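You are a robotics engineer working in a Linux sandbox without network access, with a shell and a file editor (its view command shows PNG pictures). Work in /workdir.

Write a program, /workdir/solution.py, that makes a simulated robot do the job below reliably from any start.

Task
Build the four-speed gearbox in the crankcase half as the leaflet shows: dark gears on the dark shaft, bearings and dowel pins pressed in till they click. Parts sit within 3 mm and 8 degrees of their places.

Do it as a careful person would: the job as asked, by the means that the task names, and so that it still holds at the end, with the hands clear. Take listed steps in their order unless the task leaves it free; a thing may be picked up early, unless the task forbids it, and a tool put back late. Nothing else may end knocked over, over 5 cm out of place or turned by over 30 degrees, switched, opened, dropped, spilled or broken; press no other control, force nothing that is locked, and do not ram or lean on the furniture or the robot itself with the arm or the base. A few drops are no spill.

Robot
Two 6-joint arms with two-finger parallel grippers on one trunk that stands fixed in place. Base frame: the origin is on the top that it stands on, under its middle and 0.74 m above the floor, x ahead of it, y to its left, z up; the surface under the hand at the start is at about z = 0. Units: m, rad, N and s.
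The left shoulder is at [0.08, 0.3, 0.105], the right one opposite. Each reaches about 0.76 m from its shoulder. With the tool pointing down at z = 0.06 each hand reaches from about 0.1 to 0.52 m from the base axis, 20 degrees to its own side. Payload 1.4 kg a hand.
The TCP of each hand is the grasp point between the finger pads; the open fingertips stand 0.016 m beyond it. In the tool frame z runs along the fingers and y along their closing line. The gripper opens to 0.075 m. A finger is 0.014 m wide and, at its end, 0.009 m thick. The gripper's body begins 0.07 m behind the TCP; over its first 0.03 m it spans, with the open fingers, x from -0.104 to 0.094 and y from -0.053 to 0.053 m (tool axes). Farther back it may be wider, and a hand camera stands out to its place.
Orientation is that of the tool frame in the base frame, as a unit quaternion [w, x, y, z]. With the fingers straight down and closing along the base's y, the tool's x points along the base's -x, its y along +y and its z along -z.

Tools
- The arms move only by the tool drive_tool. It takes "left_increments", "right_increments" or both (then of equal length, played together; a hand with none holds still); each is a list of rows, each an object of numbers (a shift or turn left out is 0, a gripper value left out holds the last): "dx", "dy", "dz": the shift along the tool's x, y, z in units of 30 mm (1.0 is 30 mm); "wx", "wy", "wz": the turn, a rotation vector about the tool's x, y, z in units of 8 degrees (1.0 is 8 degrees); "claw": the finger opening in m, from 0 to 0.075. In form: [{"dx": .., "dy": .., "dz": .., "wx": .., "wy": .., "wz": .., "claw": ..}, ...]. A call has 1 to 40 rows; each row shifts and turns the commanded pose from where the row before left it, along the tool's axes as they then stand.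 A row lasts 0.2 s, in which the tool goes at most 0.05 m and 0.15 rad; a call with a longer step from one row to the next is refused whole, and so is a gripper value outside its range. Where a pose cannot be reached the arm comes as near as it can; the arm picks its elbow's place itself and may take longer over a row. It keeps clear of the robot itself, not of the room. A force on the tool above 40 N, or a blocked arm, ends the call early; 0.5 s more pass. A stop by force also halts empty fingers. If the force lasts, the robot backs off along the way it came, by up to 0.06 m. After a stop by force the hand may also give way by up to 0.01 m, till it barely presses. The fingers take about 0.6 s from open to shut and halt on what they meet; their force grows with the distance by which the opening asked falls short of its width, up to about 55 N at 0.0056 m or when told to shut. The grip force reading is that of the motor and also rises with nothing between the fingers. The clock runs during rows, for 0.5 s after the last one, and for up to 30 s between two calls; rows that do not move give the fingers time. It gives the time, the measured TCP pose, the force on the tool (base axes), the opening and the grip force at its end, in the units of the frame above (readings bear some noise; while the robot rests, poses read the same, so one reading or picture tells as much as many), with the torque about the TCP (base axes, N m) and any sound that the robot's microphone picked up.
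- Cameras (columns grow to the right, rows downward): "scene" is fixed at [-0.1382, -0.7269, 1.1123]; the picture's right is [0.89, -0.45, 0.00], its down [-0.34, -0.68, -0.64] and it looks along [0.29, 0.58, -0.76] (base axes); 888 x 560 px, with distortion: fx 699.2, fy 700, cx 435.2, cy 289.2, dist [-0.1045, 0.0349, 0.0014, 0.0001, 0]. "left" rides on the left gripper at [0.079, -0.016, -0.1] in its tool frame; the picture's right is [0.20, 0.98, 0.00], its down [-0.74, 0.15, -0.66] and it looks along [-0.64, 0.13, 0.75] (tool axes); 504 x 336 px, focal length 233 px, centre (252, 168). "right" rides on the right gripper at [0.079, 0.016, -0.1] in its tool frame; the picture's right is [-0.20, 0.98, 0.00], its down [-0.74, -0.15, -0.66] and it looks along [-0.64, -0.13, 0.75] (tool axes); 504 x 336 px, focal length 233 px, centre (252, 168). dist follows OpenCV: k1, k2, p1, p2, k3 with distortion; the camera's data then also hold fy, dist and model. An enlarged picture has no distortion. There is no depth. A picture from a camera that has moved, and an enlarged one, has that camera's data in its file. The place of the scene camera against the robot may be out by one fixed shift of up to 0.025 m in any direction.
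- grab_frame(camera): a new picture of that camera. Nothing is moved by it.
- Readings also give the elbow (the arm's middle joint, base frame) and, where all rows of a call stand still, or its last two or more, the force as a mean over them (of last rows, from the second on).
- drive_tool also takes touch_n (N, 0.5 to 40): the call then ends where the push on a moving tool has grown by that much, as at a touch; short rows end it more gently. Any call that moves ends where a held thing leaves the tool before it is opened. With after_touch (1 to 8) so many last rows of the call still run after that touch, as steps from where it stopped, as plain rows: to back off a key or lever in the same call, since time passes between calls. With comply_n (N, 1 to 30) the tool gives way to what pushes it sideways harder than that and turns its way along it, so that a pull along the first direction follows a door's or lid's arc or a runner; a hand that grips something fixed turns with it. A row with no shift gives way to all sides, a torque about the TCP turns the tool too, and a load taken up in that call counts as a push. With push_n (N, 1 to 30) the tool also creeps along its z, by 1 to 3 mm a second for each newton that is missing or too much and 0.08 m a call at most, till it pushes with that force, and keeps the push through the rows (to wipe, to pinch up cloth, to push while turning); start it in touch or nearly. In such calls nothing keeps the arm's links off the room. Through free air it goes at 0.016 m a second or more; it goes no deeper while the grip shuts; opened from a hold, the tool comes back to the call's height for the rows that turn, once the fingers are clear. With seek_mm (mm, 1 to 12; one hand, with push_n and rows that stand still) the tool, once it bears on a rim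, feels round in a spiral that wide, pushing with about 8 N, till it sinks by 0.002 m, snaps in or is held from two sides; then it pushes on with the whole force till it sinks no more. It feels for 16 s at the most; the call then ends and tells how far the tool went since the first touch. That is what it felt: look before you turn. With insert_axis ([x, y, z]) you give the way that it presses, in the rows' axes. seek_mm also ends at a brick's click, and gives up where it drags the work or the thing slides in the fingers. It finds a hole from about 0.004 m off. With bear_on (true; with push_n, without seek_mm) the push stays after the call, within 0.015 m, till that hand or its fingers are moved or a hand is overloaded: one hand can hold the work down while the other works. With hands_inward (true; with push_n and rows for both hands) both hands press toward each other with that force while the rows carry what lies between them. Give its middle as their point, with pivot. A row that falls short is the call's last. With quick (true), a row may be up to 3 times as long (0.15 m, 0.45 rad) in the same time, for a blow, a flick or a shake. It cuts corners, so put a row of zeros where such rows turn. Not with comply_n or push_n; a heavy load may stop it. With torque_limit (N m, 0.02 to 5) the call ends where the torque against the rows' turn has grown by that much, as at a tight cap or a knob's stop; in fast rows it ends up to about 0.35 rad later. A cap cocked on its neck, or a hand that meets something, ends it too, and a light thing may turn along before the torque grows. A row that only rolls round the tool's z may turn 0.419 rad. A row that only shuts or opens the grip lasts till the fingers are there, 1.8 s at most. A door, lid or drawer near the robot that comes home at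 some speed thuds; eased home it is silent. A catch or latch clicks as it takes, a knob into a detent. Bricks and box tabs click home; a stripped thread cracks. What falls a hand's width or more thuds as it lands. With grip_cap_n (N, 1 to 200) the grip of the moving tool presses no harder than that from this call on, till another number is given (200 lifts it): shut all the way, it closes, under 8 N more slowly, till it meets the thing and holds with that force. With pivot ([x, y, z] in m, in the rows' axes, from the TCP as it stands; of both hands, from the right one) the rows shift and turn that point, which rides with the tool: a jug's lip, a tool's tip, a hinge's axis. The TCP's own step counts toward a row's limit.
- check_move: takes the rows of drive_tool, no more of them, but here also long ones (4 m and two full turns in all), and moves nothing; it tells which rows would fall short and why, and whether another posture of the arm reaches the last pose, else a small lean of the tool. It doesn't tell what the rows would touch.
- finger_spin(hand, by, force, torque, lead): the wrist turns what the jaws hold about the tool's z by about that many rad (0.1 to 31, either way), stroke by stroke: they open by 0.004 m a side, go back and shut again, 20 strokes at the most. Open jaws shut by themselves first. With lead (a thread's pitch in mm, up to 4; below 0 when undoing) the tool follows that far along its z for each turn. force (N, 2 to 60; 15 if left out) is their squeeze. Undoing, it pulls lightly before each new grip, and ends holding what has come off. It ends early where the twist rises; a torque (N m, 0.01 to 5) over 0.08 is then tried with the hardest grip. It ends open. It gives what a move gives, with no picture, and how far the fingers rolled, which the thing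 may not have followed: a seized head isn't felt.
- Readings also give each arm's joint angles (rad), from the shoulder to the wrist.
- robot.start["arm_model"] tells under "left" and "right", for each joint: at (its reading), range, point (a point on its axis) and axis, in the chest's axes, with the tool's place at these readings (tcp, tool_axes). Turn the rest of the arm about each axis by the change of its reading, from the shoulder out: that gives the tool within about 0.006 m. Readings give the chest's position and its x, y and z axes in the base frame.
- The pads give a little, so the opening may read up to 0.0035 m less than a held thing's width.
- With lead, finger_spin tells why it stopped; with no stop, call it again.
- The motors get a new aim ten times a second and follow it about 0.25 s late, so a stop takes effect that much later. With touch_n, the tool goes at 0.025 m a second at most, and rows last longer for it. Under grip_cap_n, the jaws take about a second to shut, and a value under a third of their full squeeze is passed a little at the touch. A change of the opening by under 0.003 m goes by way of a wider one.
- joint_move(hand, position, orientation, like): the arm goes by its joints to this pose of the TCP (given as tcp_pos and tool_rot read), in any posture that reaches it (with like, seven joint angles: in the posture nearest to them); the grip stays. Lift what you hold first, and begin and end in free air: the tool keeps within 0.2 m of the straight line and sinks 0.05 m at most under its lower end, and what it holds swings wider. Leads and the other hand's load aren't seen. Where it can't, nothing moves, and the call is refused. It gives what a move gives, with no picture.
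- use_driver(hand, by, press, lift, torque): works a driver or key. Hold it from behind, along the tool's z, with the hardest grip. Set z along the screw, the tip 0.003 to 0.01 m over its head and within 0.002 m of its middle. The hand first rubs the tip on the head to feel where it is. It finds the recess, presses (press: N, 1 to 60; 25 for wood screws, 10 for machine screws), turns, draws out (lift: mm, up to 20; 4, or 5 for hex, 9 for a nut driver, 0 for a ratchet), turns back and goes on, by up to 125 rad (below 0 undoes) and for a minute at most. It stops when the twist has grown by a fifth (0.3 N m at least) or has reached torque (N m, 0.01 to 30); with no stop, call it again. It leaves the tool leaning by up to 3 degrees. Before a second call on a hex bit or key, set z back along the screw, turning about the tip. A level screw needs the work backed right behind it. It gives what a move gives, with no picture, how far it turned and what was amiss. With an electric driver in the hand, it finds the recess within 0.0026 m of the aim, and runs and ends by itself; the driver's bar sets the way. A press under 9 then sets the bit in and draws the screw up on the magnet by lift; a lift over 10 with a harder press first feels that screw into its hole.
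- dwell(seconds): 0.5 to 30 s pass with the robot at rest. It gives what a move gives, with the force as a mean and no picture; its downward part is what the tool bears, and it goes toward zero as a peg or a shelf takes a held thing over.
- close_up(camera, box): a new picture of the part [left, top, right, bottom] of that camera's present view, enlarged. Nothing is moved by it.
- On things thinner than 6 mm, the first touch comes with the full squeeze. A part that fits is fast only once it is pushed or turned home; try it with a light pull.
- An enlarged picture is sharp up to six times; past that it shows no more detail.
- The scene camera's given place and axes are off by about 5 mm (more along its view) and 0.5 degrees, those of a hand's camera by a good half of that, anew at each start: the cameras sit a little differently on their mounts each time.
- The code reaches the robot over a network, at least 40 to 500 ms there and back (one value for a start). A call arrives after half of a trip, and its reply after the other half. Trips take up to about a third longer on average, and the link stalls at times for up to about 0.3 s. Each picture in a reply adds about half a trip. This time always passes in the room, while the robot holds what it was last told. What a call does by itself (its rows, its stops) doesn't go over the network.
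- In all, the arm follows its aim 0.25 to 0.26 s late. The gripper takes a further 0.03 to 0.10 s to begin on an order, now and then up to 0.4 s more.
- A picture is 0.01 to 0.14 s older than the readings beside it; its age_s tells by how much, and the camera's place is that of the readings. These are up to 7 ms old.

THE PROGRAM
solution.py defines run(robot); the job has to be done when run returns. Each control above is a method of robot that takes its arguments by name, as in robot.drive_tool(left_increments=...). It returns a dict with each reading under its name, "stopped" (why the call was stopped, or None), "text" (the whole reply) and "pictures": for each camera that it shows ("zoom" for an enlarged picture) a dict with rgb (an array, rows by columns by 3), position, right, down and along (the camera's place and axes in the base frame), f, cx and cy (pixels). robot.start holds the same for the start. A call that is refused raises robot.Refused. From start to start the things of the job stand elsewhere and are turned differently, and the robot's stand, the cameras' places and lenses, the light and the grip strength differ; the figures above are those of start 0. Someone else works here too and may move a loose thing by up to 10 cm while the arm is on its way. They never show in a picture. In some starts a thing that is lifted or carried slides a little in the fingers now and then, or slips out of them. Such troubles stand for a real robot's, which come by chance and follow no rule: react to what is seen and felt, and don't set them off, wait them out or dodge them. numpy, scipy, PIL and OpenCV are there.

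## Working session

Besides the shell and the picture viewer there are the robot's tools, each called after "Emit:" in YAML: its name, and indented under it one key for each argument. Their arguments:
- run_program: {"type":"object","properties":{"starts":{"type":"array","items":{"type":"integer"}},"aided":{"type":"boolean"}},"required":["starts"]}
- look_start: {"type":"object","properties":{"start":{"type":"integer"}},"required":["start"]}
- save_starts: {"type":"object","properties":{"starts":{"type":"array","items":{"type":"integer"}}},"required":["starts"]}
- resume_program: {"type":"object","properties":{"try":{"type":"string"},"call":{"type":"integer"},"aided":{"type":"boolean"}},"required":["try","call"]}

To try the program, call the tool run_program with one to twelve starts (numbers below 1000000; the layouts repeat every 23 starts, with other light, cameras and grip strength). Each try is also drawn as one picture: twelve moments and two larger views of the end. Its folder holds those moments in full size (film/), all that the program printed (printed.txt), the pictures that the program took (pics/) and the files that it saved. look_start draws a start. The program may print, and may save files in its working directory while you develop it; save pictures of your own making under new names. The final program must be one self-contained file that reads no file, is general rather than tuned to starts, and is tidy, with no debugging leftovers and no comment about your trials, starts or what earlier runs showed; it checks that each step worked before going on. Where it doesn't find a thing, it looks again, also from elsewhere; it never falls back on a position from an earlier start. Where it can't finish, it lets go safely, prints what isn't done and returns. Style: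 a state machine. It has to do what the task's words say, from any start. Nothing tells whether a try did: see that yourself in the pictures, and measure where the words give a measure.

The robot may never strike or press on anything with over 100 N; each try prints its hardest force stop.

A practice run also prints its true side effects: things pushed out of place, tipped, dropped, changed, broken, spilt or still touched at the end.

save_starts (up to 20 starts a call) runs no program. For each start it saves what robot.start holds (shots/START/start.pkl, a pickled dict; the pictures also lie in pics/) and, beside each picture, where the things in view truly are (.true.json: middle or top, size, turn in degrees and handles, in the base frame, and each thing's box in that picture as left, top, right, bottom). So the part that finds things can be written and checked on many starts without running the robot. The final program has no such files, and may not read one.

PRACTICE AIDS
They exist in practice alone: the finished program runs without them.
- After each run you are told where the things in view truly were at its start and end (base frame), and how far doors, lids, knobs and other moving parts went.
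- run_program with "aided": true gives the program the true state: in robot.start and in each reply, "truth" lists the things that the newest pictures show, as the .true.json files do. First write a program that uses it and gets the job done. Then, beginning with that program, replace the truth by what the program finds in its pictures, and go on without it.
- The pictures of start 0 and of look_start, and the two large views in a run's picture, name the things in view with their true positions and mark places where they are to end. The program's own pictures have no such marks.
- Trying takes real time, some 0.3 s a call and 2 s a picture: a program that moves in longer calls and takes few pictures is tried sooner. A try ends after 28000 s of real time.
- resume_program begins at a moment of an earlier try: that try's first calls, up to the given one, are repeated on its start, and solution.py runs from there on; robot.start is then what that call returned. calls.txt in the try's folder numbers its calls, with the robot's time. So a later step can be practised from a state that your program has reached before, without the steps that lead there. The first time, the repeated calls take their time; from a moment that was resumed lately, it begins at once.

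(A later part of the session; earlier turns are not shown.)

```bash
cd /workdir; cat src/h_search.py; cat dev/hooks.py
```

```text
# ---------------------------------------------------------------- finding parts

GRID = 4 * MM
LEAST_EVIDENCE = {name: 12 if name == "dowel pin" else 35 for name in KINDS}
STANDING_SPREAD = [3 * MM, 3 * MM, 4 * MM, 0.6 * DEG, 0.6 * DEG, 1]
LYING_SPREAD = [4 * MM, 6 * MM, 8 * MM, 8 * DEG, 1 * DEG, 1]
FREE_SPREAD = [8 * MM, 8 * MM, 8 * MM, 15 * DEG, 15 * DEG, 1]


def tint_marks(view, kind, frame):
    """The points of a part at which the view should show a tint, in the part's frame, and that tint."""
    eye = apply(inverse(frame), view.eye)
    if not stands(frame) and (kind.tall or unit(eye)[2] < 0.3):
        return np.outer([0.2, 0.4, 0.6, 0.8], kind.shape.height * UP), TINTS[kind.flank]
    hidden = kind.shape.hides(kind.marks, eye, -0.3 * MM)
    return kind.marks if kind.tall or hidden.all() else kind.marks[~hidden], TINTS[kind.tint]


def tint_scores(view, kind, stance, places):
    """For parts in a stance at these places: is the kind's tint at its marks, and not beside its outline?"""
    shape, axis, feet = kind.shape, stance[:3, 2], places + stance[:3, 3]
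    aside = unit(np.cross(feet - view.eye, axis))[:, None]
    away = np.cross(axis, aside)
    drums = shape.drums[:3] if kind.tall else shape.drums[-1:]
    beside = [(side * (radius + 5 * MM), 0, height) for radius, low, high in drums
              for height in np.arange(high - 2 * MM, low, -25 * MM) for side in (-1, 1)]
    if stands(stance):
        beside += [(0, drums[0][0] + 6 * MM, shape.height), (0, -shape.radius - 6 * MM, 0)]
    else:
        beside += [(0, 0, shape.height + 9 * MM), (0, 0, -9 * MM)]
    beside = np.array(beside)
    outside = feet[:, None] + beside[:, :1] * aside + beside[:, 1:2] * away + beside[:, 2:] * axis
    marks, tint = tint_marks(view, kind, pose(places.mean(0)) @ stance)
    return view.tinted(places[:, None] + apply(stance, marks), tint).mean(1) * (1 - view.tinted(outside, tint).mean(1))


def outline_evidence(part, fit):
    """The length of outline that a fit explains. For a fallen part it counts only if edges of all directions agree."""
    length = max(fit.quality - 0.45, 0) * fit.count * part.shape.spacing / MM
    return length if part.tidy else length * np.interp(fit.weakest, [0.2, 0.5], [0, 0.8 if part.propped else 0.9])


def weigh(view, part, fit):
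    """The evidence that a fit gives for a part: outline explained, as far as the tint agrees."""
    whole = len(part.shape.edges(apply(inverse(fit.frame), view.eye))[0])
    marks, tint = tint_marks(view, part.kind, fit.frame)
    marks = apply(fit.frame, marks)
    marks = marks[view.sees(marks)]
    if fit.count < 0.55 * whole or not len(marks):
        return 0.0
    return outline_evidence(part, fit) * np.interp(view.tinted(marks[None], tint).mean(), [0.15, 0.25, 0.6], [0, 0.6, 1])


def convincing(part):
    return part.evidence > 2.5 * LEAST_EVIDENCE[part.name]


def slewed(part, angles):
    """The part's frame, turned on the bench about its middle."""
    return list(pose(part.place) @ about(2, np.array(angles)) @ pose(-part.place) @ part.frame)


def examine(view, part):
    """The part as the view shows it near where it is supposed to rest."""
    shape, frame = part.shape, part.frame
    if part.propped:
        fit = locate(view, shape, frame, FREE_SPREAD, 8 * MM, starts=variants(view, shape, frame, 8 * DEG, 0.04))
    elif part.standing:
        fit = locate(view, shape, frame, STANDING_SPREAD, 8 * MM, 2, level=True)
    else:
        fit = locate(view, shape, frame, LYING_SPREAD, 12 * MM, 3, True, slewed(part, np.arange(-8, 9, 2) * DEG))
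    origin = fit.frame[:3, 3] if part.propped else view.on_plane(view.project(fit.frame[:3, 3]), frame[2, 3])
    brightness = np.median(sample(view.rgb, view.project(apply(fit.frame, part.kind.marks))[None]))
    return replace(part, frame=part.resting(pose(origin, fit.frame[:3, :3])), evidence=weigh(view, part, fit),
                   brightness=float(brightness))


def grounded(view, part):
    """The part as it would rest on the bare bench, in the same line of sight."""
    rest = Part(part.name, np.eye(4)).resting(part.frame)
    middle = apply(rest, part.shape.middle)
    seen = view.on_plane(view.project(apply(part.frame, part.shape.middle)), middle[2])
    return Part(part.name, pose(seen - middle) @ rest)


def rivals(view, part, names):
    """What else a part might be: one on the bare bench, one that lies the other way round, or a ring or gear of much
    the same size."""
    others = [grounded(view, part)] if part.propped else []
    if part.kind.tall and not part.standing:
        ends_swapped = pose(part.shape.middle) @ about(0, np.pi) @ pose(-part.shape.middle)
        others.append(replace(part, frame=part.frame @ ends_swapped if part.propped else slewed(part, [np.pi])[0]))
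    return others + [replace(part, name=name) for name in names if name != part.name and part.standing
                     and not (part.kind.tall or KINDS[name].tall) and abs(KINDS[name].shape.radius - part.shape.radius) < 5 * MM]


def in_view(view, parts, count):
    """The likeliest of these parts that are not hidden."""
    return [part for part in distinct(parts, 0.3) if view.sees(apply(part.frame, [0.8 * part.shape.height * UP]))[0]][:count]


def tint_suspects(view, region, name, stances):
    """Where in a region (a grid of places on the bench) the tints suggest a part in one of these stances."""
    kind, shown = KINDS[name], view.contains(view.project(region + 0.02 * UP), -10)
    if not shown.any():
        return []
    scores = np.zeros((len(stances), *shown.shape), np.float32)
    for layer, stance in zip(scores, stances):
        layer[shown] = np.concatenate([tint_scores(view, kind, stance, places)
                                       for places in np.array_split(region[shown], min(4, shown.sum()))])
        layer[:] = 0.5 * layer + 0.5 * cv2.blur(layer, (3, 3))
    best = scores.max(0)
    peaks = np.argwhere((best >= cv2.dilate(best, np.ones((7, 7)))) & (best > 0.2))
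    return in_view(view, [Part(name, pose(region[i, j]) @ stances[scores[:, i, j].argmax()], best[i, j]) for i, j in peaks], 7)


def outline_suspects(view, name, anchors, radius):
    """Where within a radius of these frames the edges suggest a part, the likeliest first."""
    kind = KINDS[name]
    hits = [hit for anchor in anchors if view.contains(view.project(apply(anchor, kind.shape.middle)), -30)
            for hit in slide(view, kind.shape, anchor, radius, 2, level=True, whole=True)]
    hits.sort(key=lambda hit: -hit[0])
    return [Part(name, frame, score * (0.3 + tint_scores(view, kind, frame, np.zeros((1, 3)))[0])) for score, frame in hits[:150]]


def suspects(view, region, name, stances):
    anchors = [pose(place) @ stance for place in region[11::22, 11::22].reshape(-1, 3) for stance in stances]
    return distinct(tint_suspects(view, region, name, stances) + in_view(view, outline_suspects(view, name, anchors, 0.05), 3), 0.1)


def propped_suspects(view, region, name, bench):
    """Where the edges suggest a part that has come to rest in any pose on or against something."""
    shape, places = KINDS[name].shape, region[4::8, 4::8].reshape(-1, 3)
    central = np.linalg.norm(places - places.mean(0), axis=1) < 0.135
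    places = places[central & (bench.room(places) < max(shape.radius, shape.height / 2))]
    places[:, 2] = bench.support(places, 5 * MM)
    step = 9 * DEG if shape.height > 0.05 else 22 * DEG
    turns = [about(2, yaw) @ about(1, tip) @ pose(-shape.middle) for tip in np.array([4, 25, 48, 70, 90]) * DEG
             for yaw in np.arange(0, 2 * np.pi, step / np.sin(tip))]
    turns = [raised(turn, -np.min(part_balls(shape, turn) @ [0, 0, 1, -1])) for turn in turns]
    parts = outline_suspects(view, name, [pose(place) @ turn for place in places[places[:, 2] < 0.13] for turn in turns], 0.02)
    parts = [replace(part, propped=True) for part in parts if bench.bears(part)]
    fits = [refine(view, shape, part.frame, FREE_SPREAD, 5 * MM * view.scale(part.frame[:3, 3])) for part in parts]
    return in_view(view, [replace(part, frame=fit.frame, evidence=fit.weakest * fit.quality * np.sqrt(fit.count))
                          for part, fit in zip(parts, fits)], 6)


def detect(look, view, region, bench, names, known, lost, hunted):
    """The parts of these kinds that a view shows in a region, the doubtful ones checked by a closer look. A find may turn
    out to be of another known kind. The lost kinds may have fallen over, and the hunted ones onto something."""
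    parts = [part for name in names for part in suspects(view, region, name, [pose(HOLDER_FOOT * UP * (name in IN_HOLDER))])]
    for name in lost.intersection(names):
        parts += suspects(view, region, name, about(2, np.arange(0, 360, 12) * DEG) @ KINDS[name].lying)
        parts += suspects(view, region, name, [np.eye(4)]) if name in IN_HOLDER else []
    parts = [examine(view, part) for part in parts if part.name not in lost or bench.bears(part)]
    finds = confirmed(look, view, [replace(part, propped=part.name in lost and bench.props(part)) for part in parts], known)
    fresh = [find for find in finds if all(np.linalg.norm(find.place - part.place) > 0.015 for part in bench.loose)]
    for name in hunted.intersection(names).difference(find.name for find in fresh if convincing(find)):
        parts = [examine(view, part) for part in propped_suspects(view, region, name, bench)]
        finds += [find for find in confirmed(look, view, parts, []) if bench.bears(find)]
    return distinct(finds)


def confirmed(look, view, parts, known):
    """Those of these parts or of their rivals that hold up, where need be in an enlarged picture."""
    finds = []
    for part in distinct([part for part in parts if part.evidence > 0.4 * LEAST_EVIDENCE[part.name]])[:12]:
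        sure = convincing(part) and part.tidy
        closer = view if sure else look(box(part.frame, part.shape.radius + 0.012, part.shape.height))
        finds += [examine(closer, other) for other in (part, *rivals(view, part, known))]
    return distinct([find for find in finds if find.evidence > LEAST_EVIDENCE[find.name] * (1 if find.tidy else 1.3)])


def distinct(parts, share=1.0):
    """Of parts that claim the same place, the one with the most evidence; share scales the room that each takes."""
    parts = sorted(parts, key=lambda part: -part.evidence)
    places, radii, kept = np.array([part.place for part in parts]), np.array([part.shape.radius for part in parts]), []
    for index in range(len(parts)):
        if np.all(np.linalg.norm(places[kept] - places[index], axis=1) > share * (radii[kept] + radii[index])):
            kept.append(index)
    return [parts[index] for index in kept]


def paired(shafts):
    """The two shafts that stand side by side in their holder, the darker one as the main shaft."""
    pairs = [(a, b) for a in shafts for b in shafts
             if a.brightness < b.brightness and abs(np.linalg.norm(a.place - b.place) - HOLDER_PITCH) < 7 * MM]
    pair = max(pairs, key=lambda pair: pair[0].evidence * pair[1].evidence, default=())
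    return [Part(name, shaft.frame, shaft.evidence, shaft.brightness) for name, shaft in zip(IN_HOLDER, pair)]


def grid(low, high):
    """Places on the bench between two corners."""
    return np.stack(np.meshgrid(np.arange(low[0], high[0], GRID), np.arange(low[1], high[1], GRID), [0.0]), -1)[:, :, 0]


def box(frame, radius, height):
    return apply(frame, [(x, y, z) for x in (-radius, radius) for y in (-radius, radius) for z in (0, height)])


def beam(start, end, radius):
    return post(radius, np.linalg.norm(end - start) / MM), pose(start, swing(UP, unit(end - start)))


class Lookout:
    """The scene camera. The bench frame is its frame, levelled by the case."""
    CASE_SPREAD = [0.02, 0.02, 0.02, 1 * DEG, 1 * DEG, 0.1]
    CARD_SPREAD = [0.02, 0.02, 3 * MM, 0.6 * DEG, 1 * DEG, 2 * DEG]
    SPAN = 0.165

    def __init__(self, robot, bench):
        self.robot, self.bench = robot, bench
        self.whole = View(robot.start["pictures"]["scene"])

    def look(self, points=None):
        view = take_picture(self.robot, "scene", self.whole, points)
        view.pose = self.whole.pose
        view.blockers = [beam(np.zeros(3), UP, 30)]
        for arm in self.bench.arms:
            frames = links(arm.side, arm.joints)
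            chain = [shoulder(arm.side) * [1, 1, 0]] + [frame[:3, 3] for frame in frames]
            view.blockers += [beam(start, end, 48) for start, end in zip(chain, chain[1:])]
        return view

    def find_case(self):
        """Finds the case and levels the camera by it; tells whether it was seen."""
        view = self.look()
        anchors = [pose([x, y, 0]) @ about(2, yaw * DEG) for x in (0.28, 0.44) for y in np.arange(-0.56, 0.5, 0.16)
                   for yaw in range(-24, 25, 6)]
        anchors = [frame for frame in anchors if view.contains(view.project(frame[:3, 3]))]
        hits = sorted((hit for frame in anchors for hit in slide(view, CASE, frame, 0.09, 2, level=True)),
                      key=lambda hit: -hit[0])
        fits = [refine(view, CASE, frame, self.CASE_SPREAD, 2) for _, frame in hits[:10]]
        if not fits:
            return False
        frame = max(fits, key=lambda fit: (fit.quality - 0.45) * fit.count).frame
        fit = refine(self.look(box(frame @ pose(CASE.middle), 0.1, 0)), CASE, frame, self.CASE_SPREAD, 6)
        if fit.quality < 0.55 or fit.count < 300:
            return False
        self.bench.case = upright(raised(fit.frame, -fit.frame[2, 3]))
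        self.whole.pose = self.bench.case @ inverse(fit.frame) @ self.whole.pose
        return True

    def find_card(self):
        """Finds the leaflet's card behind the case; tells whether it was seen."""
        view = self.look()
        starts = [pose(self.bench.case[:3, 3] + [x, y, 0]) for x in (0.15, 0.185, 0.22) for y in np.linspace(-0.06, 0.06, 5)]
        hits = sorted((hit for frame in starts for hit in slide(view, CARD, frame, 0.025, 3, level=True)),
                      key=lambda hit: -hit[0])
        fits = [refine(view, CARD, frame, self.CARD_SPREAD, reach) for _, frame in hits[:10] for reach in (4, 8)]
        fit = max(fits, key=lambda fit: fit.quality, default=Fit(starts[0]))
        self.bench.card = upright(raised(fit.frame, -fit.frame[2, 3]))
        return fit.quality > 0.6

    def tiles(self):
        """The middles of enlarged views that cover the bench round the case."""
        middles = [np.array([x, self.bench.case[1, 3] + y, 0]) for x in (0.21, 0.51) for y in (-0.32, 0, 0.32)]
        return [middle for middle in middles if self.whole.contains(self.whole.project(box(pose(middle), 0.1, 0))).any()]


# ======== development hooks
import os, time, pickle, traceback, json
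np.set_printoptions(precision=1, suppress=True, linewidth=200)
_log = open("log.txt", "w")
_now = {"t": 0.0, "pic": 0, "truth": None, "depth": 0, "job": None, "call": 0, "seen": {}}
os.makedirs("ov", exist_ok=True)
def L(*a):
    print(f"{_now['call']:4d} {_now['t']:6.1f}", *a, file=_log, flush=True)
def mm(v): return np.round(np.asarray(v) * 1000, 1)
def dg(v): return np.round(np.degrees(v), 1)
TRUE={'shaft bearing':'bearing','dark main shaft':'main shaft','bright counter shaft':'counter shaft','kick starter shaft':'kick shaft','white-ringed bright gear':'white bright gear',
'red-ringed bright gear':'red bright gear','red-ringed dark gear':'red dark gear','yellow-ringed bright gear':'yellow bright gear','yellow-ringed dark gear':'yellow dark gear',
'blue-ringed bright gear':'blue bright gear','blue-ringed dark gear':'blue dark gear'}
class Spy:
    def __init__(s, r):
        s.r = r; s.start = r.start; s.Refused = r.Refused; s.cmd = {h: s.P(r.start, h) for h in ("left", "right")}; s.rec = []
    def P(s, rep, h):
        w, x, y, z = rep[h + "_tool_rot"]; return pose(rep[h + "_tcp_pos"], Rotation.from_quat([x, y, z, w]).as_matrix())
    def __getattr__(s, name):
        def call(**k):
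            try: rep = getattr(s.r, name)(**k)
            except s.r.Refused as e:
                L("REFUSED", name, e); raise
            _now["call"] += 1
            if "time_s" in rep: _now["t"] = rep["time_s"]
            if rep.get("truth"):
                _now["truth"] = rep["truth"]
                for n_ in {TRUE.get(t["name"], t["name"]) for t in rep["truth"]}: _now["seen"][n_] = [t for t in rep["truth"] if TRUE.get(t["name"], t["name"]) == n_]
            _now["text"] = rep.get("text")
            if name == "joint_move": x = k["orientation"]; s.cmd[k["hand"]] = pose(k["position"], Rotation.from_quat(x[1:] + x[:1]).as_matrix())
            if name not in ("grab_frame", "close_up", "check_move", "joint_move"):
                h = "left" if "left_increments" in k or k.get("hand") == "left" else "right"
                for r_ in k.get(h + "_increments", []): s.cmd[h] = nudged(s.cmd[h], (np.array([r_.get(a, 0) for a in ("dx", "dy", "dz", "wx", "wy", "wz")]) * np.repeat([.03, 8 * DEG], 3)).round(4))
                s.rec.append((_now["call"], h, s.cmd[h], s.P(rep, h), rep[h + "_wrist_force"], rep[h + "_wrist_torque"], rep["stopped"]))
                opts = {a: b for a, b in k.items() if "increments" not in a}
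                extra = {a: b for a, b in rep.items() if not a.startswith(("left", "right", "chest")) and a not in ("text", "pictures", "time_s", "truth", "stopped", "stops so far")}
                if VERBOSE or rep["stopped"] or opts or extra:
                    L("    .", name[:5], h[0], len(k.get(h + "_increments", [])), opts or "", "p", mm(rep[h + "_tcp_pos"]), "F", np.array(rep[h + "_wrist_force"]), "w", mm(rep[h + "_gripper_width"]), rep[h + "_grasp_force"], rep["stopped"] or "", extra or "")
                if opts or rep["stopped"]: L("    TEXT", [l for l in rep["text"].split("\n") if not l.startswith(("left", "right", "chest", "time_s", "truth"))])
            return rep
        return call
def _name(shape):
    return next((n for n, k in KINDS.items() if k.shape is shape), type(shape).__name__)
def overlay(view, shape, frame, label):
    im = np.clip(view.rgb[..., ::-1], 0, 255).astype(np.uint8).copy()
    for u in view.project(apply(frame, visible_edges(view, shape, frame)[0])):
        if abs(u).max() < 5000: cv2.circle(im, (int(u[0] * 8), int(u[1] * 8)), 6, (255, 0, 255), -1, cv2.LINE_AA, 3)
    cv2.putText(im, label, (3, 28), 0, .45, (0, 255, 255), 1)
    cv2.imwrite(f"ov/{_now['call']:04d}_{_now['pic'] % 10}.jpg", im); _now["pic"] += 1
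def _wrapfit(fn, which):
    def w(view, shape, frame, *a, **k):
        _now["depth"] += 1
        try: fit = fn(view, shape, frame, *a, **k)
        finally: _now["depth"] -= 1
        if _now["depth"] == 0:
            v = view[0] if isinstance(view, list) else view
            t = twist_between(frame, fit.frame)
            L("  fit", _name(shape), f"q{fit.quality:.2f} n{fit.count}", "d", mm((fit.frame - frame)[:3, 3]), dg(t[3:]), "at", mm(fit.frame[:3, 3]), "z", dg(fit.frame[:2, 2]))
            overlay(v, shape, fit.frame, f"{_name(shape)} {fit.quality:.2f}")
        return fit
    return w
locate = _wrapfit(locate, 0); refine = _wrapfit(refine, 1)
def _quiet(fn):
    def w(*a, **k):
        _now["depth"] += 1
        try: return fn(*a, **k)
        finally: _now["depth"] -= 1
    return w
_detect = _quiet(detect); Lookout.find_case = _quiet(Lookout.find_case); Lookout.find_card = _quiet(Lookout.find_card)
def detect(look, view, region, bench, names, known, lost, hunted):
    c = _now["call"]; t = time.time(); r = _detect(look, view, region, bench, names, known, lost, hunted)
    L("  detect", c, len(names), f"{time.time() - t:.0f}s", "; ".join(f"{q.name}{'' if q.standing else ' LYING'}{' PROPPED' * q.propped} {mm(q.place[:2]).round()} {q.evidence:.0f}" for q in r))
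    P = lambda parts: [(q.name, q.frame, q.evidence, q.brightness, q.propped) for q in parts]
    pickle.dump((view.pose, region[0, 0], region[-1, -1], names, lost, P(bench.loose), P(bench.built), _now["truth"], _now["job"].hand and _now["job"].hand.tool), open(f"ov/{c:04d}_detect.pkl", "wb"))
    return r
_examine = examine
def examine(view, part):
    top = _now["depth"] == 0; r = _quiet(_examine)(view, part)
    if top: L("  rival", r.name, round(r.evidence), "own", round(_now["job"].plan.part.evidence))
    return r
_reaches = Arm.reaches
def reaches(self, frame):
    r = _reaches(self, frame)
    if not r: L("  REACH", _now["text"])
    return r
Arm.reaches = reaches
_centre = Arm.centre
def centre(self, point, target, height, tolerance, **k):
    c = _now["call"]; r = _centre(self, point, target, height, tolerance, **k); ch, w = self.fine_change(point, target)
    L("  centre", r, _now["call"] - c, mm((w * np.sign(ch))[[3, 4]]), "h", mm(apply(self.tool, point)[2] - target[2] - height)); _now["target"] = target; return r
Arm.centre = centre
_lower = Arm.lower
def lower(self, point, height, **k):
    _lower(self, point, height, **k); L("  lower", mm(apply(self.tool, point) - _now["target"]), "aim", mm(height - _now["target"][2]), "F", self.force)
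Arm.lower = lower
_nudge = Arm.nudge
def nudge(self, change, rows=1, free=True):
    q = self.joints; _nudge(self, change, rows, free)
    if free and VERBOSE: L("    nudge", mm(change[[1, 3, 4]]), "got", mm(self.joints - q), "sag", mm(self.sag), "band", mm(self.band))
Arm.nudge = nudge
_bear = Arm.bear
def bear(self, n): _bear(self, n); L("  bear", n, self.force, mm(self.tool[:3, 3]), self.clicked)
Arm.bear = bear
_line = Arm.line
def line(self, goal, *a, **k):
    _line(self, goal, *a, **k)
    if not k.get("free", True): L("  contact line miss", mm(apply(self.tool, TIP * UP) - apply(goal, TIP * UP)), "F", self.force)
Arm.line = line
_follow = Arm.follow
def follow(self, path, opening=None, rest=1, **k):
    n = 19 - len(_now["job"].steps)
    if rest == 2 and self.part is not None:
        if len(path) > 12: L("  route", len(path), np.round(apply(self.calibration.tool(path), self.carried[:3, 3])[::max(1, len(path) // 12), 2] * 1000).astype(int))
        if DROP.get(n, 0) >= 0.3:
            _follow(self, path[:int(DROP.pop(n) * len(path))]); L("  TEST DROP", mm(apply(self.tool, self.carried[:3, 3]))); self.grip(self.opening + 0.012); self.grip(0)
    _follow(self, path, opening, rest, **k)
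Arm.follow = follow
def truth_near(name, place):
    T = [t for t in _now["truth"] or [] if TRUE.get(t["name"], t["name"]) == name]
    if T:
        t = min(T, key=lambda t: np.linalg.norm(np.array(t["centre"][:2]) - place[:2]))
        return f"truth {mm(t['centre'])} tilt {t['tilt']} z {mm(t['foot_top_z'])}"
    return ""
def _wrapstate(name):
    fn = getattr(Job, name)
    def w(self):
        _now["job"] = self; n = 19 - len(self.steps)
        if name == "choose" and self.tries == 0: save_state(self)
        L(name.upper(), (self.step.kind, self.step.hole) if self.steps and name == "choose" else "")
        try:
            r = fn(self)
            if name == "grasp" and DROP.get(n, 1) < 0.3:
                h = self.hand; h.line(raised(h.tool, DROP.pop(n))); L("  TEST DROP"); h.grip(h.opening + 0.012); h.grip(0)
        except Exception as e:
            L("  EXC", repr(e), [f"{f.name}:{f.lineno}" for f in traceback.extract_tb(e.__traceback__)][1:]); raise
        p, h = self.plan, self.hand
        if name == "search" and self.lost and self.steps: L("  lost", self.step.kind, [f"{mm(t['centre'])} tilt {t['tilt']}" for t in _now["seen"].get(self.step.kind, [])])
        if name in ("survey", "search"):
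            L("  case", mm(self.bench.case[:3, 3]) if self.bench.case is not None else None, "card", mm(self.bench.card[:3, 3]) if self.bench.card is not None else None, "missing", self.missing())
            L("  ", "; ".join(f"{q.name}{'' if q.standing else ' LYING'}{' PROPPED' * q.propped} {mm(q.place[:2]).round()} {q.evidence:.0f}" for q in self.bench.loose))
        if name == "choose" and self.steps and p is not None and r is not State.SEARCH:
            L("  plan", p.hand.name, f"relay {mm(p.stop.place)} {p.stop.standing}" if p.stop else "", f"cost {p.cost:.1f} tilt {dg(np.arctan2(-p.hold[0, 2], -p.hold[2, 2]))} spin {dg(heading(p.spin[:2, 0]))} from {mm(p.part.place[:2])} {'' if p.part.standing else 'LYING'}")
        if name in ("grasp", "carry") and h.part is not None: L("  hold", mm(h.hold[:3, 3]), dg(h.hold[:2, 2]), "w", mm(h.opening), f"short {mm(self.short)} spin {dg(heading(self.goal[:2, 0]))}" if self.goal is not None else "")
        if name in ("enter", "insert"): L("  height", mm(self.height()))
        if name in ("approach", "check"): L("  ", truth_near(p.part.name, p.part.place))
        if name == "inspect" and self.askew: L("  askew", self.askew[1].name, mm(self.askew[0]))
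        if STOP_AFTER and name == "check" and 19 - len(self.steps) >= STOP_AFTER: return State.RETIRE
        return r
    setattr(Job, name, w)
for _s in State:
    if _s is not State.DONE: _wrapstate(_s.name.lower())
def save_state(job):
    n = 19 - len(job.steps)
    arms = [dict(values=a.calibration.values, covariance=a.calibration.covariance, learnt_at=a.calibration.learnt_at, mount=a.mount, stated=a.stated_mount, commanded=a.commanded, sag=a.sag, band=a.band) for a in job.hands]
    b = job.bench
    P = lambda parts: [(q.name, q.frame, q.evidence, q.brightness, q.propped) for q in parts]
    pickle.dump(dict(n=n, call=_now["call"], arms=arms, case=b.case, card=b.card, holder=b.holder, loose=P(b.loose), built=P(b.built), scene=job.lookout.whole.pose, arm=job.hand.name if job.hand else None), open(f"state{n:02d}.pkl", "wb"))
def run(robot):
    t0 = time.time(); job = Job(Spy(robot))
    import contextlib, io
    try:
        with contextlib.redirect_stdout(io.StringIO()) as out: job.run()
        L(out.getvalue()[:300])
    finally:
        pickle.dump(job.robot.rec, open("rec.pkl", "wb"))
        for a in job.hands: L("calib", a.name, mm(a.sag), mm(a.band), dg(a.calibration.values[:13]), mm(a.calibration.values[13:16]), dg(a.calibration.values[16:19]))
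        print("left", len(job.steps), "t", _now["t"], "real", round(time.time() - t0))
```

```bash
cd /workdir; cat src/d_parts.py; cat src/b_shapes.py
```

```text
# ---------------------------------------------------------------- the kit (sizes in mm)

def gear(teeth):
    tip = 0.75 * teeth + 1.5
    collar = [(15.2, 10)] if tip > 19 else []
    return Turned([(8.8, 14.24), (9.56, 15), (11.74, 15), (12.45, 13.9), (12.45, 10), *collar, (tip, 10), (tip, 0),
                   (9.2, 0)], teeth)


def rod(radius, top, chamfer):
    return [(0, top), (radius - chamfer, top), (radius, top - chamfer)]


def pinion(radius, hub, teeth, spigot):
    tip = 0.75 * teeth + 1.5
    return [(radius, 24), (hub, 24), (hub, 19), (tip, 19), (tip, 9), (spigot, 9), (spigot, 1)]


# Ranges of log(red / green) and log(blue / green).
TINTS = {"grey": (-0.1, 0.17, -0.3, 0.12), "orange": (0.12, 1.2, -0.9, -0.05), "red": (0.4, 2.0, -0.6, 0.15),
         "yellow": (-0.12, 0.33, -2.5, -0.4), "blue": (-1.5, -0.05, 0.15, 1.5), "bronze": (0.1, 0.9, -1.5, -0.42)}


@dataclass
class Kind:
    """A kind of part: the width and fingertip height of its grip, the circles (radius, height) that show its tint,
    and the tint of its flank. Its weight and how it lies when it has fallen over follow from its shape."""
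    shape: Turned
    width: float
    grip: float
    tint: str
    marks: list
    flank: str = "grey"

    def __post_init__(self):
        self.width, self.grip = self.width * MM, self.grip * MM
        self.marks = np.vstack([circle(radius, height, np.inf)[0][::2] for radius, height in self.marks]) * MM
        self.tall = self.shape.height > 2 * self.shape.radius
        radii, lows, highs = np.array(self.shape.drums).T
        volumes = np.pi * (radii ** 2 - self.shape.profile[0, 0] ** 2) * (highs - lows)
        self.weight = min(STEEL * volumes.sum(), 3.0)
        balance, angles = np.average((lows + highs) / 2, weights=volumes), np.arange(80, 100, 0.25) * DEG
        radii, heights = self.shape.profile.T
        levels = (np.outer(np.sin(angles), radii) + np.outer(np.cos(angles), balance - heights)).max(1)
        self.lying = pose(levels.min() * UP) @ about(1, angles[np.argmin(levels)]) @ pose(-balance * UP)


def gear_kind(teeth, tint):
    return Kind(gear(teeth), 1.5 * teeth - 1, 2.5, tint, [(13.9, 10)] if teeth > 20 else [(12.45, 12)])


STEEL = 77e3
SHANK = [(5, 35), (5, 60), (5, 85)]
KINDS = {
    "bearing": Kind(ring(7.7, 16, 9, 0.8, marks=(10.0, 13.7)), 32, 4.3, "orange", [(11.85, 9)]),
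    "main shaft": Kind(Turned(rod(8.5, 96, 1.4) + pinion(8.5, 10, 14, 7.4), 14), 17, 76, "grey", SHANK),
    "counter shaft": Kind(Turned(rod(8.5, 96, 1.4) + [(8.5, 9), (7.4, 9), (7.4, 1)]), 17, 76, "grey", SHANK),
    "kick shaft": Kind(Turned(rod(7, 109, 1.3) + pinion(7, 10.4, 22, 6), 22), 14, 85, "yellow", SHANK,
                       "yellow"),
    "white bright gear": gear_kind(40, "grey"),
    "red bright gear": gear_kind(34, "red"),
    "red dark gear": gear_kind(20, "red"),
    "yellow bright gear": gear_kind(30, "yellow"),
    "yellow dark gear": gear_kind(24, "yellow"),
    "blue bright gear": gear_kind(26, "blue"),
    "blue dark gear": gear_kind(28, "blue"),
    "spacer ring": Kind(ring(8.8, 13, 10, 0.8), 26, 2.5, "grey", [(10.9, 10)]),
    "bronze bush": Kind(ring(8.8, 12, 14, 0.8), 24, 3, "bronze", [(8.8, 11), (10.4, 14), (12, 8)], "bronze"),
    "shift drum": Kind(Turned(rod(6, 81, 1.1) + [(6, 69), (15, 69), (16, 68), (16, 9), (6, 9), (6, 1)]), 32, 52,
                       "grey", [(11, 69), (10, 45)]),
    "dowel pin": Kind(Turned(rod(5, 22, 1.2) + [(5, 1.2)], spacing=1.0), 10, 13, "grey", [(2, 22)]),
}
HOLDER_FOOT, HOLDER_PITCH = 6 * MM, 55 * MM
IN_HOLDER = ("main shaft", "counter shaft")


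def stands(frame):
    return lean(frame) < 45 * DEG


@dataclass(eq=False)
class Part:
    """A part where it was last seen, and how much speaks for it. A propped part rests on more than the bench."""
    name: str
    frame: np.ndarray
    evidence: float = 0.0
    brightness: float = 0.0
    propped: bool = False

    @property
    def kind(self):
        return KINDS[self.name]

    @property
    def shape(self):
        return self.kind.shape

    @property
    def standing(self):
        return stands(self.frame)

    @property
    def tidy(self):
        return self.standing and not self.propped

    @property
    def in_holder(self):
        return self.name in IN_HOLDER and self.tidy and self.frame[2, 3] > 0

    @property
    def place(self):
        return apply(self.frame, self.shape.middle) * [1, 1, 0]

    @property
    def seat(self):
        """The part's frame, whichever way the part is spun about its axis."""
        return squared(self.frame, LEFT if self.standing else np.cross(UP, self.frame[:3, 2]))

    def resting(self, frame):
        """The pose nearest to a frame in which the part rests, at the height at which it stood."""
        if self.propped:
            return frame
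        axis, grip = frame[:3, 2], self.kind.grip * UP
        rest = pose(self.frame[2, 3] * UP) if stands(frame) else about(2, heading(axis)) @ self.kind.lying
        return pose(rest[:3, 3] + (apply(frame, grip) - apply(rest, grip)) * [1, 1, 0],
                    swing(axis, rest[:3, 2]) @ frame[:3, :3])


class Card:
    """The leaflet's card. Its frame lies on the bench under the middle of its lower edge; it leans back along x."""
    WIDTH, DEPTH, LOW, HIGH = 420, 151, 14, 270
    middle = np.array([DEPTH, 0, LOW + HIGH]) / 2 * MM
    grain, teeth = 2 * MM, 0

    def __init__(self):
        left, right = ([(0, y, self.LOW), (self.DEPTH, y, self.HIGH)] for y in (self.WIDTH / 2, -self.WIDTH / 2))
        corners = np.array([*left, *right[::-1], left[0]])
        self.outline = polyline(corners * MM, 6 * MM)
        self.hides = Convex(np.vstack([corners, corners * [1, 1, 0]])).hides

    def edges(self, eye):
        return self.outline


class Case:
    """The crankcase half. Its frame lies on the bench under the counter shaft, with y toward the main shaft."""
    FLOOR, SEAT, RIM, WALL = 26.0, 35.0, 51.0, 4.95
    CORNERS = [(-48.95, -75.85, 27), (54.4, -79.4, 27), (79.6, -1.95, 27), (69.2, 85.6, 27), (-49, 94.1, 27)]
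    HOLES = {"main": (0, 40.5, SEAT, 16.35, 20.35), "counter": (0, 0, SEAT, 16.35, 20.35),
             "kick": (0, -47, SEAT, 6.25, 13), "drum": (48, 28.3, SEAT, 6.25, 13),
             "near pin": (-30, 90.3, RIM, 5.15, 9.5), "far pin": (50.1, -67.7, RIM, 5.15, 9.5)}
    BOARD = (14.3, 7, 81.3, 110, 19)
    middle = np.array([12, 7, 43]) * MM
    grain, teeth = 1.2 * MM, 0

    def __init__(self):
        outer, inner = rounded(self.CORNERS, 0), rounded(self.CORNERS, self.WALL)
        self.hull = Convex([(x, y, z) for x, y in outer for z in (0, self.RIM - 0.8)])
        x, y, half_x, half_y, top = self.BOARD
        self.board = Convex(list(product((x - half_x, x + half_x), (y - half_y, y + half_y), (-1, top - 1))))
        self.window = Convex([(x, y, z) for x, y in inner for z in (0, 100)])
        self.collars = [(ring(bore, radius, 3, 0.9, spacing=2.5), np.array([x, y, top - 3]) * MM)
                        for x, y, top, bore, radius in self.HOLES.values()]
        self.bosses = [(post(radius, self.SEAT - 2.2), np.array([x, y, 0]) * MM)
                       for x, y, top, _, radius in self.HOLES.values() if top == self.SEAT]
        loops = [np.c_[line, np.full(len(line), self.RIM)] * MM for line in (outer, inner)]
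        points, tangents = joined([polyline(np.vstack([loop, loop[:1]]), 3 * MM) for loop in loops])
        keep = np.all([np.hypot(*(points - foot)[:, :2].T) > collar.radius for collar, foot in self.collars], 0)
        self.rim = points[keep], tangents[keep]
        self.outline = rounded(self.CORNERS, self.WALL / 2)[np.arange(35) % 7 % 3 == 0]

    def edges(self, eye):
        curves = [self.rim]
        for collar, foot in self.collars:
            points, tangents = collar.edges(eye - foot)
            keep = points[:, 2] > 1.5 * MM
            points = points + foot
            if foot[2] < self.SEAT * MM:
                keep &= self.through_window(points, eye, 0.0)
            else:
                in_wall = (self.hull.distance(points * [1, 1, 0.5]) < 0) & (self.window.distance(points) > 0)
                keep &= ~in_wall | (np.hypot(*(points - foot)[:, :2].T) < 7 * MM)
            curves.append((points[keep], tangents[keep]))
        return joined(curves)

    def through_window(self, points, eye, margin):
        share = (self.RIM * MM - points[:, 2:]) / np.maximum(eye[2] - points[:, 2:], 1e-6)
        return self.window.distance(points + np.maximum(share, 0) * (eye - points)) < -margin

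    def hides(self, points, eye, margin):
        open_to_view = self.through_window(points, eye, margin) & (points[:, 2] > (self.FLOOR - 5) * MM)
        for boss, foot in self.bosses:
            open_to_view &= ~boss.hides(points - foot, eye - foot, margin)
        return self.hull.hides(points, eye, margin) & ~open_to_view | self.board.hides(points, eye, margin)

    def spot(self, hole, height):
        return pose(np.array([*self.HOLES[hole][:2], height]) * MM)


CASE, CARD = Case(), Card()


@dataclass
class Step:
    """One part of the leaflet: the heights of its foot when home and where it first meets its hole or shaft."""
    kind: str
    hole: str
    home: float
    entry: float
    pressed: bool = False

    @property
    def threaded(self):
        return self.entry > Case.RIM

    @property
    def spot(self):
        return CASE.spot(self.hole, self.home)

    @property
    def depth(self):
        return (self.entry - self.home) * MM

    @property
    def leeway(self):
        """How far above its home the part may be let go."""
        return min(self.depth - 7 * MM, 0.03) if self.threaded else {"bearing": 8.5, "dowel pin": 3}.get(self.kind, 2) * MM


def leaflet_steps():
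    floor, top = Case.FLOOR, Case.FLOOR + 96
    steps = [Step("bearing", hole, floor, Case.SEAT, pressed=True) for hole in ("main", "counter")]
    steps += [Step(hole + " shaft", hole, floor, Case.SEAT) for hole in ("main", "counter")]
    steps += [Step("white bright gear", "counter", floor + 9, top), Step("kick shaft", "kick", floor, Case.SEAT)]
    for colour, height in (("red", 24), ("yellow", 39), ("blue", 54)):
        steps += [Step(colour + " dark gear", "main", floor + height, top),
                  Step(colour + " bright gear", "counter", floor + height, top)]
    for kind, height in (("spacer ring", 69), ("bronze bush", 79)):
        steps += [Step(kind, hole, floor + height, top) for hole in ("main", "counter")]
    steps.append(Step("shift drum", "drum", floor, Case.SEAT))
    return steps + [Step("dowel pin", hole, Case.RIM - 10, Case.RIM, pressed=True) for hole in ("near pin", "far pin")]
# ---------------------------------------------------------------- shapes (sizes in mm)

def circle(radius, height, spacing, centre=(0, 0)):
    """Points and tangents round a level circle."""
    count = max(16, int(2 * np.pi * radius / spacing))
    angles = (np.arange(count) + 0.5) * 2 * np.pi / count
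    outward = np.stack([np.cos(angles), np.sin(angles), 0 * angles], 1)
    return outward * radius + [*centre, height], np.cross(UP, outward)


def polyline(corners, spacing):
    """Points and tangents evenly spread along a chain of straight lines."""
    corners = np.asarray(corners, float)
    lengths = np.r_[0, np.cumsum(np.linalg.norm(np.diff(corners, axis=0), axis=1))]
    count = max(1, int(round(lengths[-1] / spacing)))
    stations = (np.arange(count) + 0.5) * lengths[-1] / count
    index = np.searchsorted(lengths, stations) - 1
    tangents = unit(corners[index + 1] - corners[index])
    return corners[index] + tangents * (stations - lengths[index])[:, None], tangents


def joined(curves):
    return np.vstack([points for points, _ in curves]), np.vstack([tangents for _, tangents in curves])


class Convex:
    """The convex hull of some points."""

    def __init__(self, corners):
        self.corners = np.asarray(corners, float) * MM
        self.planes = np.unique(ConvexHull(self.corners).equations.round(7), axis=0)

    def distance(self, points):
        return (points @ self.planes[:, :3].T + self.planes[:, 3]).max(-1)

    def hides(self, points, eye, margin):
        height = points @ self.planes[:, :3].T + self.planes[:, 3] - margin
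        rate = (eye - points) @ self.planes[:, :3].T
        crossing = -height / np.where(np.abs(rate) < 1e-12, 1e-12, rate)
        enter = np.where(rate < 0, crossing, 0).max(1)
        leave = np.where(rate >= 0, crossing, 1).min(1)
        return np.maximum(enter, 0) < np.minimum(leave, 1)


class Turned:
    """A body of revolution, from its profile (radius, height) taken from the top inside outward and down."""
    grain = 0.6 * MM

    def __init__(self, profile, teeth=0, spacing=2.0):
        self.profile = np.array(profile, float) * MM
        self.teeth, self.spacing = teeth, spacing * MM
        self.radius, self.height = self.profile.max(0)
        self.middle = np.array([0, 0, self.height / 2])
        self.drums = [(r0, z1, z0) for (r0, z0), (r1, z1) in zip(self.profile, self.profile[1:])
                      if r0 == r1 and z0 > z1]
        steps = unit(np.diff(self.profile, axis=0))
        normals = np.stack([-steps[:, 1], steps[:, 0]], 1)
        self.rims = []
        for index, (radius, height) in enumerate(self.profile):
            if radius > 0 and not (teeth and radius == self.radius):
                self.rims.append((*circle(radius, height, self.spacing), normals[max(index - 1, 0):index + 1]))
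        self.faces = [(side, height, self.tooth_flanks(height)) for side, height in zip((-1, 1), max(self.drums)[1:]) if teeth]

    def tooth_flanks(self, height):
        pitch, flanks = 2 * np.pi / self.teeth, []
        for tooth in range(self.teeth):
            for side in (-1, 1):
                ends = [(self.radius - 3.0 * MM, 0.34), (self.radius, 0.10)]
                flanks.append(polyline([(radius * np.cos((tooth + side * share) * pitch),
                                         radius * np.sin((tooth + side * share) * pitch), height)
                                        for radius, share in ends], self.spacing))
        return joined(flanks)

    def edges(self, eye):
        curves = []
        for points, tangents, normals in self.rims:
            sight = unit(eye - points)
            facing = (sight * np.cross(tangents, UP)).sum(1)[:, None] * normals[:, 0] + sight[:, 2:] * normals[:, 1]
            keep = facing.max(1) > 0.05
            curves.append((points[keep], tangents[keep]))
        for radius, low, high in self.drums:
            if high - low > 4 * MM and np.hypot(*eye[:2]) > radius and not (self.teeth and radius == self.radius):
                for side in (-1, 1):
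                    angle = np.arctan2(eye[1], eye[0]) + side * np.arccos(radius / np.hypot(*eye[:2]))
                    foot = radius * np.array([np.cos(angle), np.sin(angle), 0])
                    curves.append(polyline([foot + low * UP, foot + high * UP], 0.75 * self.spacing))
        points, tangents = joined(curves + [flanks for side, height, flanks in self.faces if side * (eye[2] - height) > 0])
        keep = ~self.hides(points, eye, -0.15 * MM)
        return points[keep], tangents[keep]

    def hides(self, points, eye, margin):
        ray = eye - points
        a, b = (ray[:, :2] ** 2).sum(1) + 1e-15, (points[:, :2] * ray[:, :2]).sum(1)
        rise = np.where(np.abs(ray[:, 2]) < 1e-9, 1e-9, ray[:, 2])
        hidden = np.zeros(len(points), bool)
        for radius, low, high in self.drums:
            root = np.sqrt(np.maximum(b * b - a * ((points[:, :2] ** 2).sum(1) - (radius + margin) ** 2), 0))
            t0, t1 = (low - margin - points[:, 2]) / rise, (high + margin - points[:, 2]) / rise
            enter = np.maximum(np.maximum((-b - root) / a, np.minimum(t0, t1)), 0)
            hidden |= enter < np.minimum(np.minimum((-b + root) / a, np.maximum(t0, t1)), 1)
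        return hidden


def ring(bore, radius, height, chamfer, marks=(), spacing=2.0):
    """A chamfered ring; marks are the radii of circles that show on its face."""
    top = [(r, height) for r in (bore + chamfer, *marks, radius - chamfer)]
    return Turned([(bore, height - chamfer), *top, (radius, height - chamfer), (radius, chamfer)], spacing=spacing)


def post(radius, height):
    return Turned([(0, height), (radius, height), (radius, 0)], spacing=1e3)


def rounded(corners, inset):
    """The outline of a polygon whose corners (x, y, radius) are rounded, moved inward by inset."""
    corners, outline = np.array(corners, float), []
    for before, (x, y, radius), after in zip(np.roll(corners, 1, 0), corners, np.roll(corners, -1, 0)):
        a, b = unit(before[:2] - (x, y)), unit(after[:2] - (x, y))
        half = np.arccos(a @ b) / 2
        centre = (x, y) + unit(a + b) * radius / np.sin(half)
        angles = np.arctan2(a[0], -a[1]) + np.linspace(0, np.pi - 2 * half, 7)
        outline += list(centre + (radius - inset) * np.stack([np.cos(angles), np.sin(angles)], 1))
    return np.array(outline)
```

```bash
cd /workdir; grep -n -B8 -A3 "between the fingers" runs/020_start19/log.txt | cut -c1-200 | head -90
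```

```text
792- 732 1443.3 CHOOSE ('dowel pin', 'far pin')
793- 732 1443.3   plan left  cost 13.7 tilt -5.0 spin -0.0 from [467.  161.4] 
794- 732 1443.3 APPROACH 
795- 735 1463.1   fit dowel pin q0.61 n106 d [ 1.1 -1.1 -3.5] [-0.2 -0.3 36. ] at [468.1 160.3  -3.5] z [-0.4 -0. ]
796- 736 1463.1    
797- 736 1463.1 GRASP 
798- 738 1466.1   centre True 1 [0.7 0.1] h -0.8
799- 740 1467.3   fit dowel pin q0.00 n0 d [0. 0. 0.] [-0. -0. -0.] at [468.7 161.   -0. ] z [-0. -0.]
800: 740 1467.3   EXC Unseen('the part between the fingers') ['grasp:2176']
801- 740 1467.3 RECOVER 
802- 744 1472.1 CHOOSE ('dowel pin', 'far pin')
803- 744 1472.1   plan left  cost inf tilt -46.0 spin -180.0 from [468.7 161. ] 
804- 744 1472.1 CHOOSE ('dowel pin', 'far pin')
805- 744 1472.1   plan left  cost 13.3 tilt -5.0 spin -0.0 from [468.7 161. ] 
806- 744 1472.1 APPROACH 
807- 747 1501.6   fit dowel pin q0.62 n110 d [ 1.1 -0.3 -5.6] [ -0.1   0.4 -14.4] at [469.8 160.7  -5.6] z [0.2 0.3]
808- 748 1501.6    
809- 748 1501.6 GRASP 
810- 749 1503.5   centre True 0 [-1.   0.5] h -0.8
811- 751 1504.7   fit dowel pin q0.21 n34 d [ 1.  -1.3  0.4] [0.1 0.  1. ] at [470.8 159.5   0.4] z [ 0.1 -0. ]
812: 751 1504.7   EXC Unseen('the part between the fingers') ['grasp:2176']
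813- 751 1504.7 RECOVER 
814- 755 1509.6 CHOOSE ('dowel pin', 'far pin')
815- 755 1509.6   plan left  cost inf tilt -46.0 spin -180.0 from [469.9 160.8] 
816- 755 1509.6 CHOOSE ('dowel pin', 'far pin')
817- 755 1509.6   plan left  cost 13.2 tilt -5.0 spin -0.0 from [469.9 160.8] 
818- 755 1509.6 APPROACH 
819- 758 1542.0   fit dowel pin q0.60 n109 d [-0.3 -0.6 -4.5] [ 0.1  0.2 -8.7] at [469.6 160.2  -4.5] z [0.2 0.1]
820- 759 1542.0    
821- 759 1542.0 GRASP 
822- 760 1543.9   centre True 0 [0.7 0.9] h 0.5
823- 762 1545.2   fit dowel pin q0.13 n38 d [1.8 2.2 1.3] [-0.1  0.2  4.2] at [471.5 162.5   1.3] z [0.1 0.1]
824: 762 1545.2   EXC Unseen('the part between the fingers') ['grasp:2176']
825- 762 1545.2 RECOVER 
826- 766 1549.8 CHOOSE ('dowel pin', 'far pin')
827- 766 1549.8   plan left  cost inf tilt -46.0 spin -180.0 from [469.7 160.3] 
828- 766 1549.8 CHOOSE ('dowel pin', 'far pin')
829- 766 1549.8   plan left  cost 13.0 tilt -5.0 spin -0.0 from [469.7 160.3] 
830- 766 1549.8 APPROACH 
831- 769 1582.3   fit dowel pin q0.57 n110 d [-0.4 -0.8 -3.3] [ 0.6  0.4 -4.9] at [469.3 159.5  -3.3] z [ 0.6 -0.3]
832- 770 1582.3    
833- 770 1582.3 GRASP 
834- 772 1585.3   centre True 1 [-0.9 -0.3] h -2.8
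835- 774 1586.5   fit dowel pin q0.17 n46 d [1.9 4.1 1.8] [-0.2  0.2 -0.9] at [471.4 163.6   1.8] z [0.1 0.3]
836: 774 1586.5   EXC Unseen('the part between the fingers') ['grasp:2176']
837- 774 1586.5 RECOVER 
838- 778 1591.3 CHOOSE ('dowel pin', 'far pin')
839- 778 1591.3   plan left  cost inf tilt -46.0 spin -180.0 from [469.5 159.5] 
840- 778 1591.3 CHOOSE ('dowel pin', 'far pin')
841- 778 1591.3   plan left  cost 13.1 tilt -5.0 spin 0.0 from [469.5 159.5] 
842- 778 1591.3 APPROACH 
843- 781 1623.7   fit dowel pin q0.59 n111 d [-0.4  0.5 -3.2] [ 0.1  0.5 -5.4] at [469.1 160.   -3.2] z [0.5 0.2]
844- 782 1623.7    
845- 782 1623.7 GRASP 
846- 787 1629.7   centre True 4 [0.3 0.3] h 0.2
847- 789 1630.9   fit dowel pin q0.17 n30 d [ 1.6 -2.9  0.7] [0.2 0.  0. ] at [470.9 157.1   0.7] z [ 0.1 -0.2]
848: 789 1630.9   EXC Unseen('the part between the fingers') ['grasp:2176']
849- 789 1630.9 RECOVER 
850- 793 1635.8 CHOOSE ('dowel pin', 'far pin')
851- 793 1635.8   plan left  cost 13.1 tilt -5.0 spin 0.0 from [469.4 160. ] 
```

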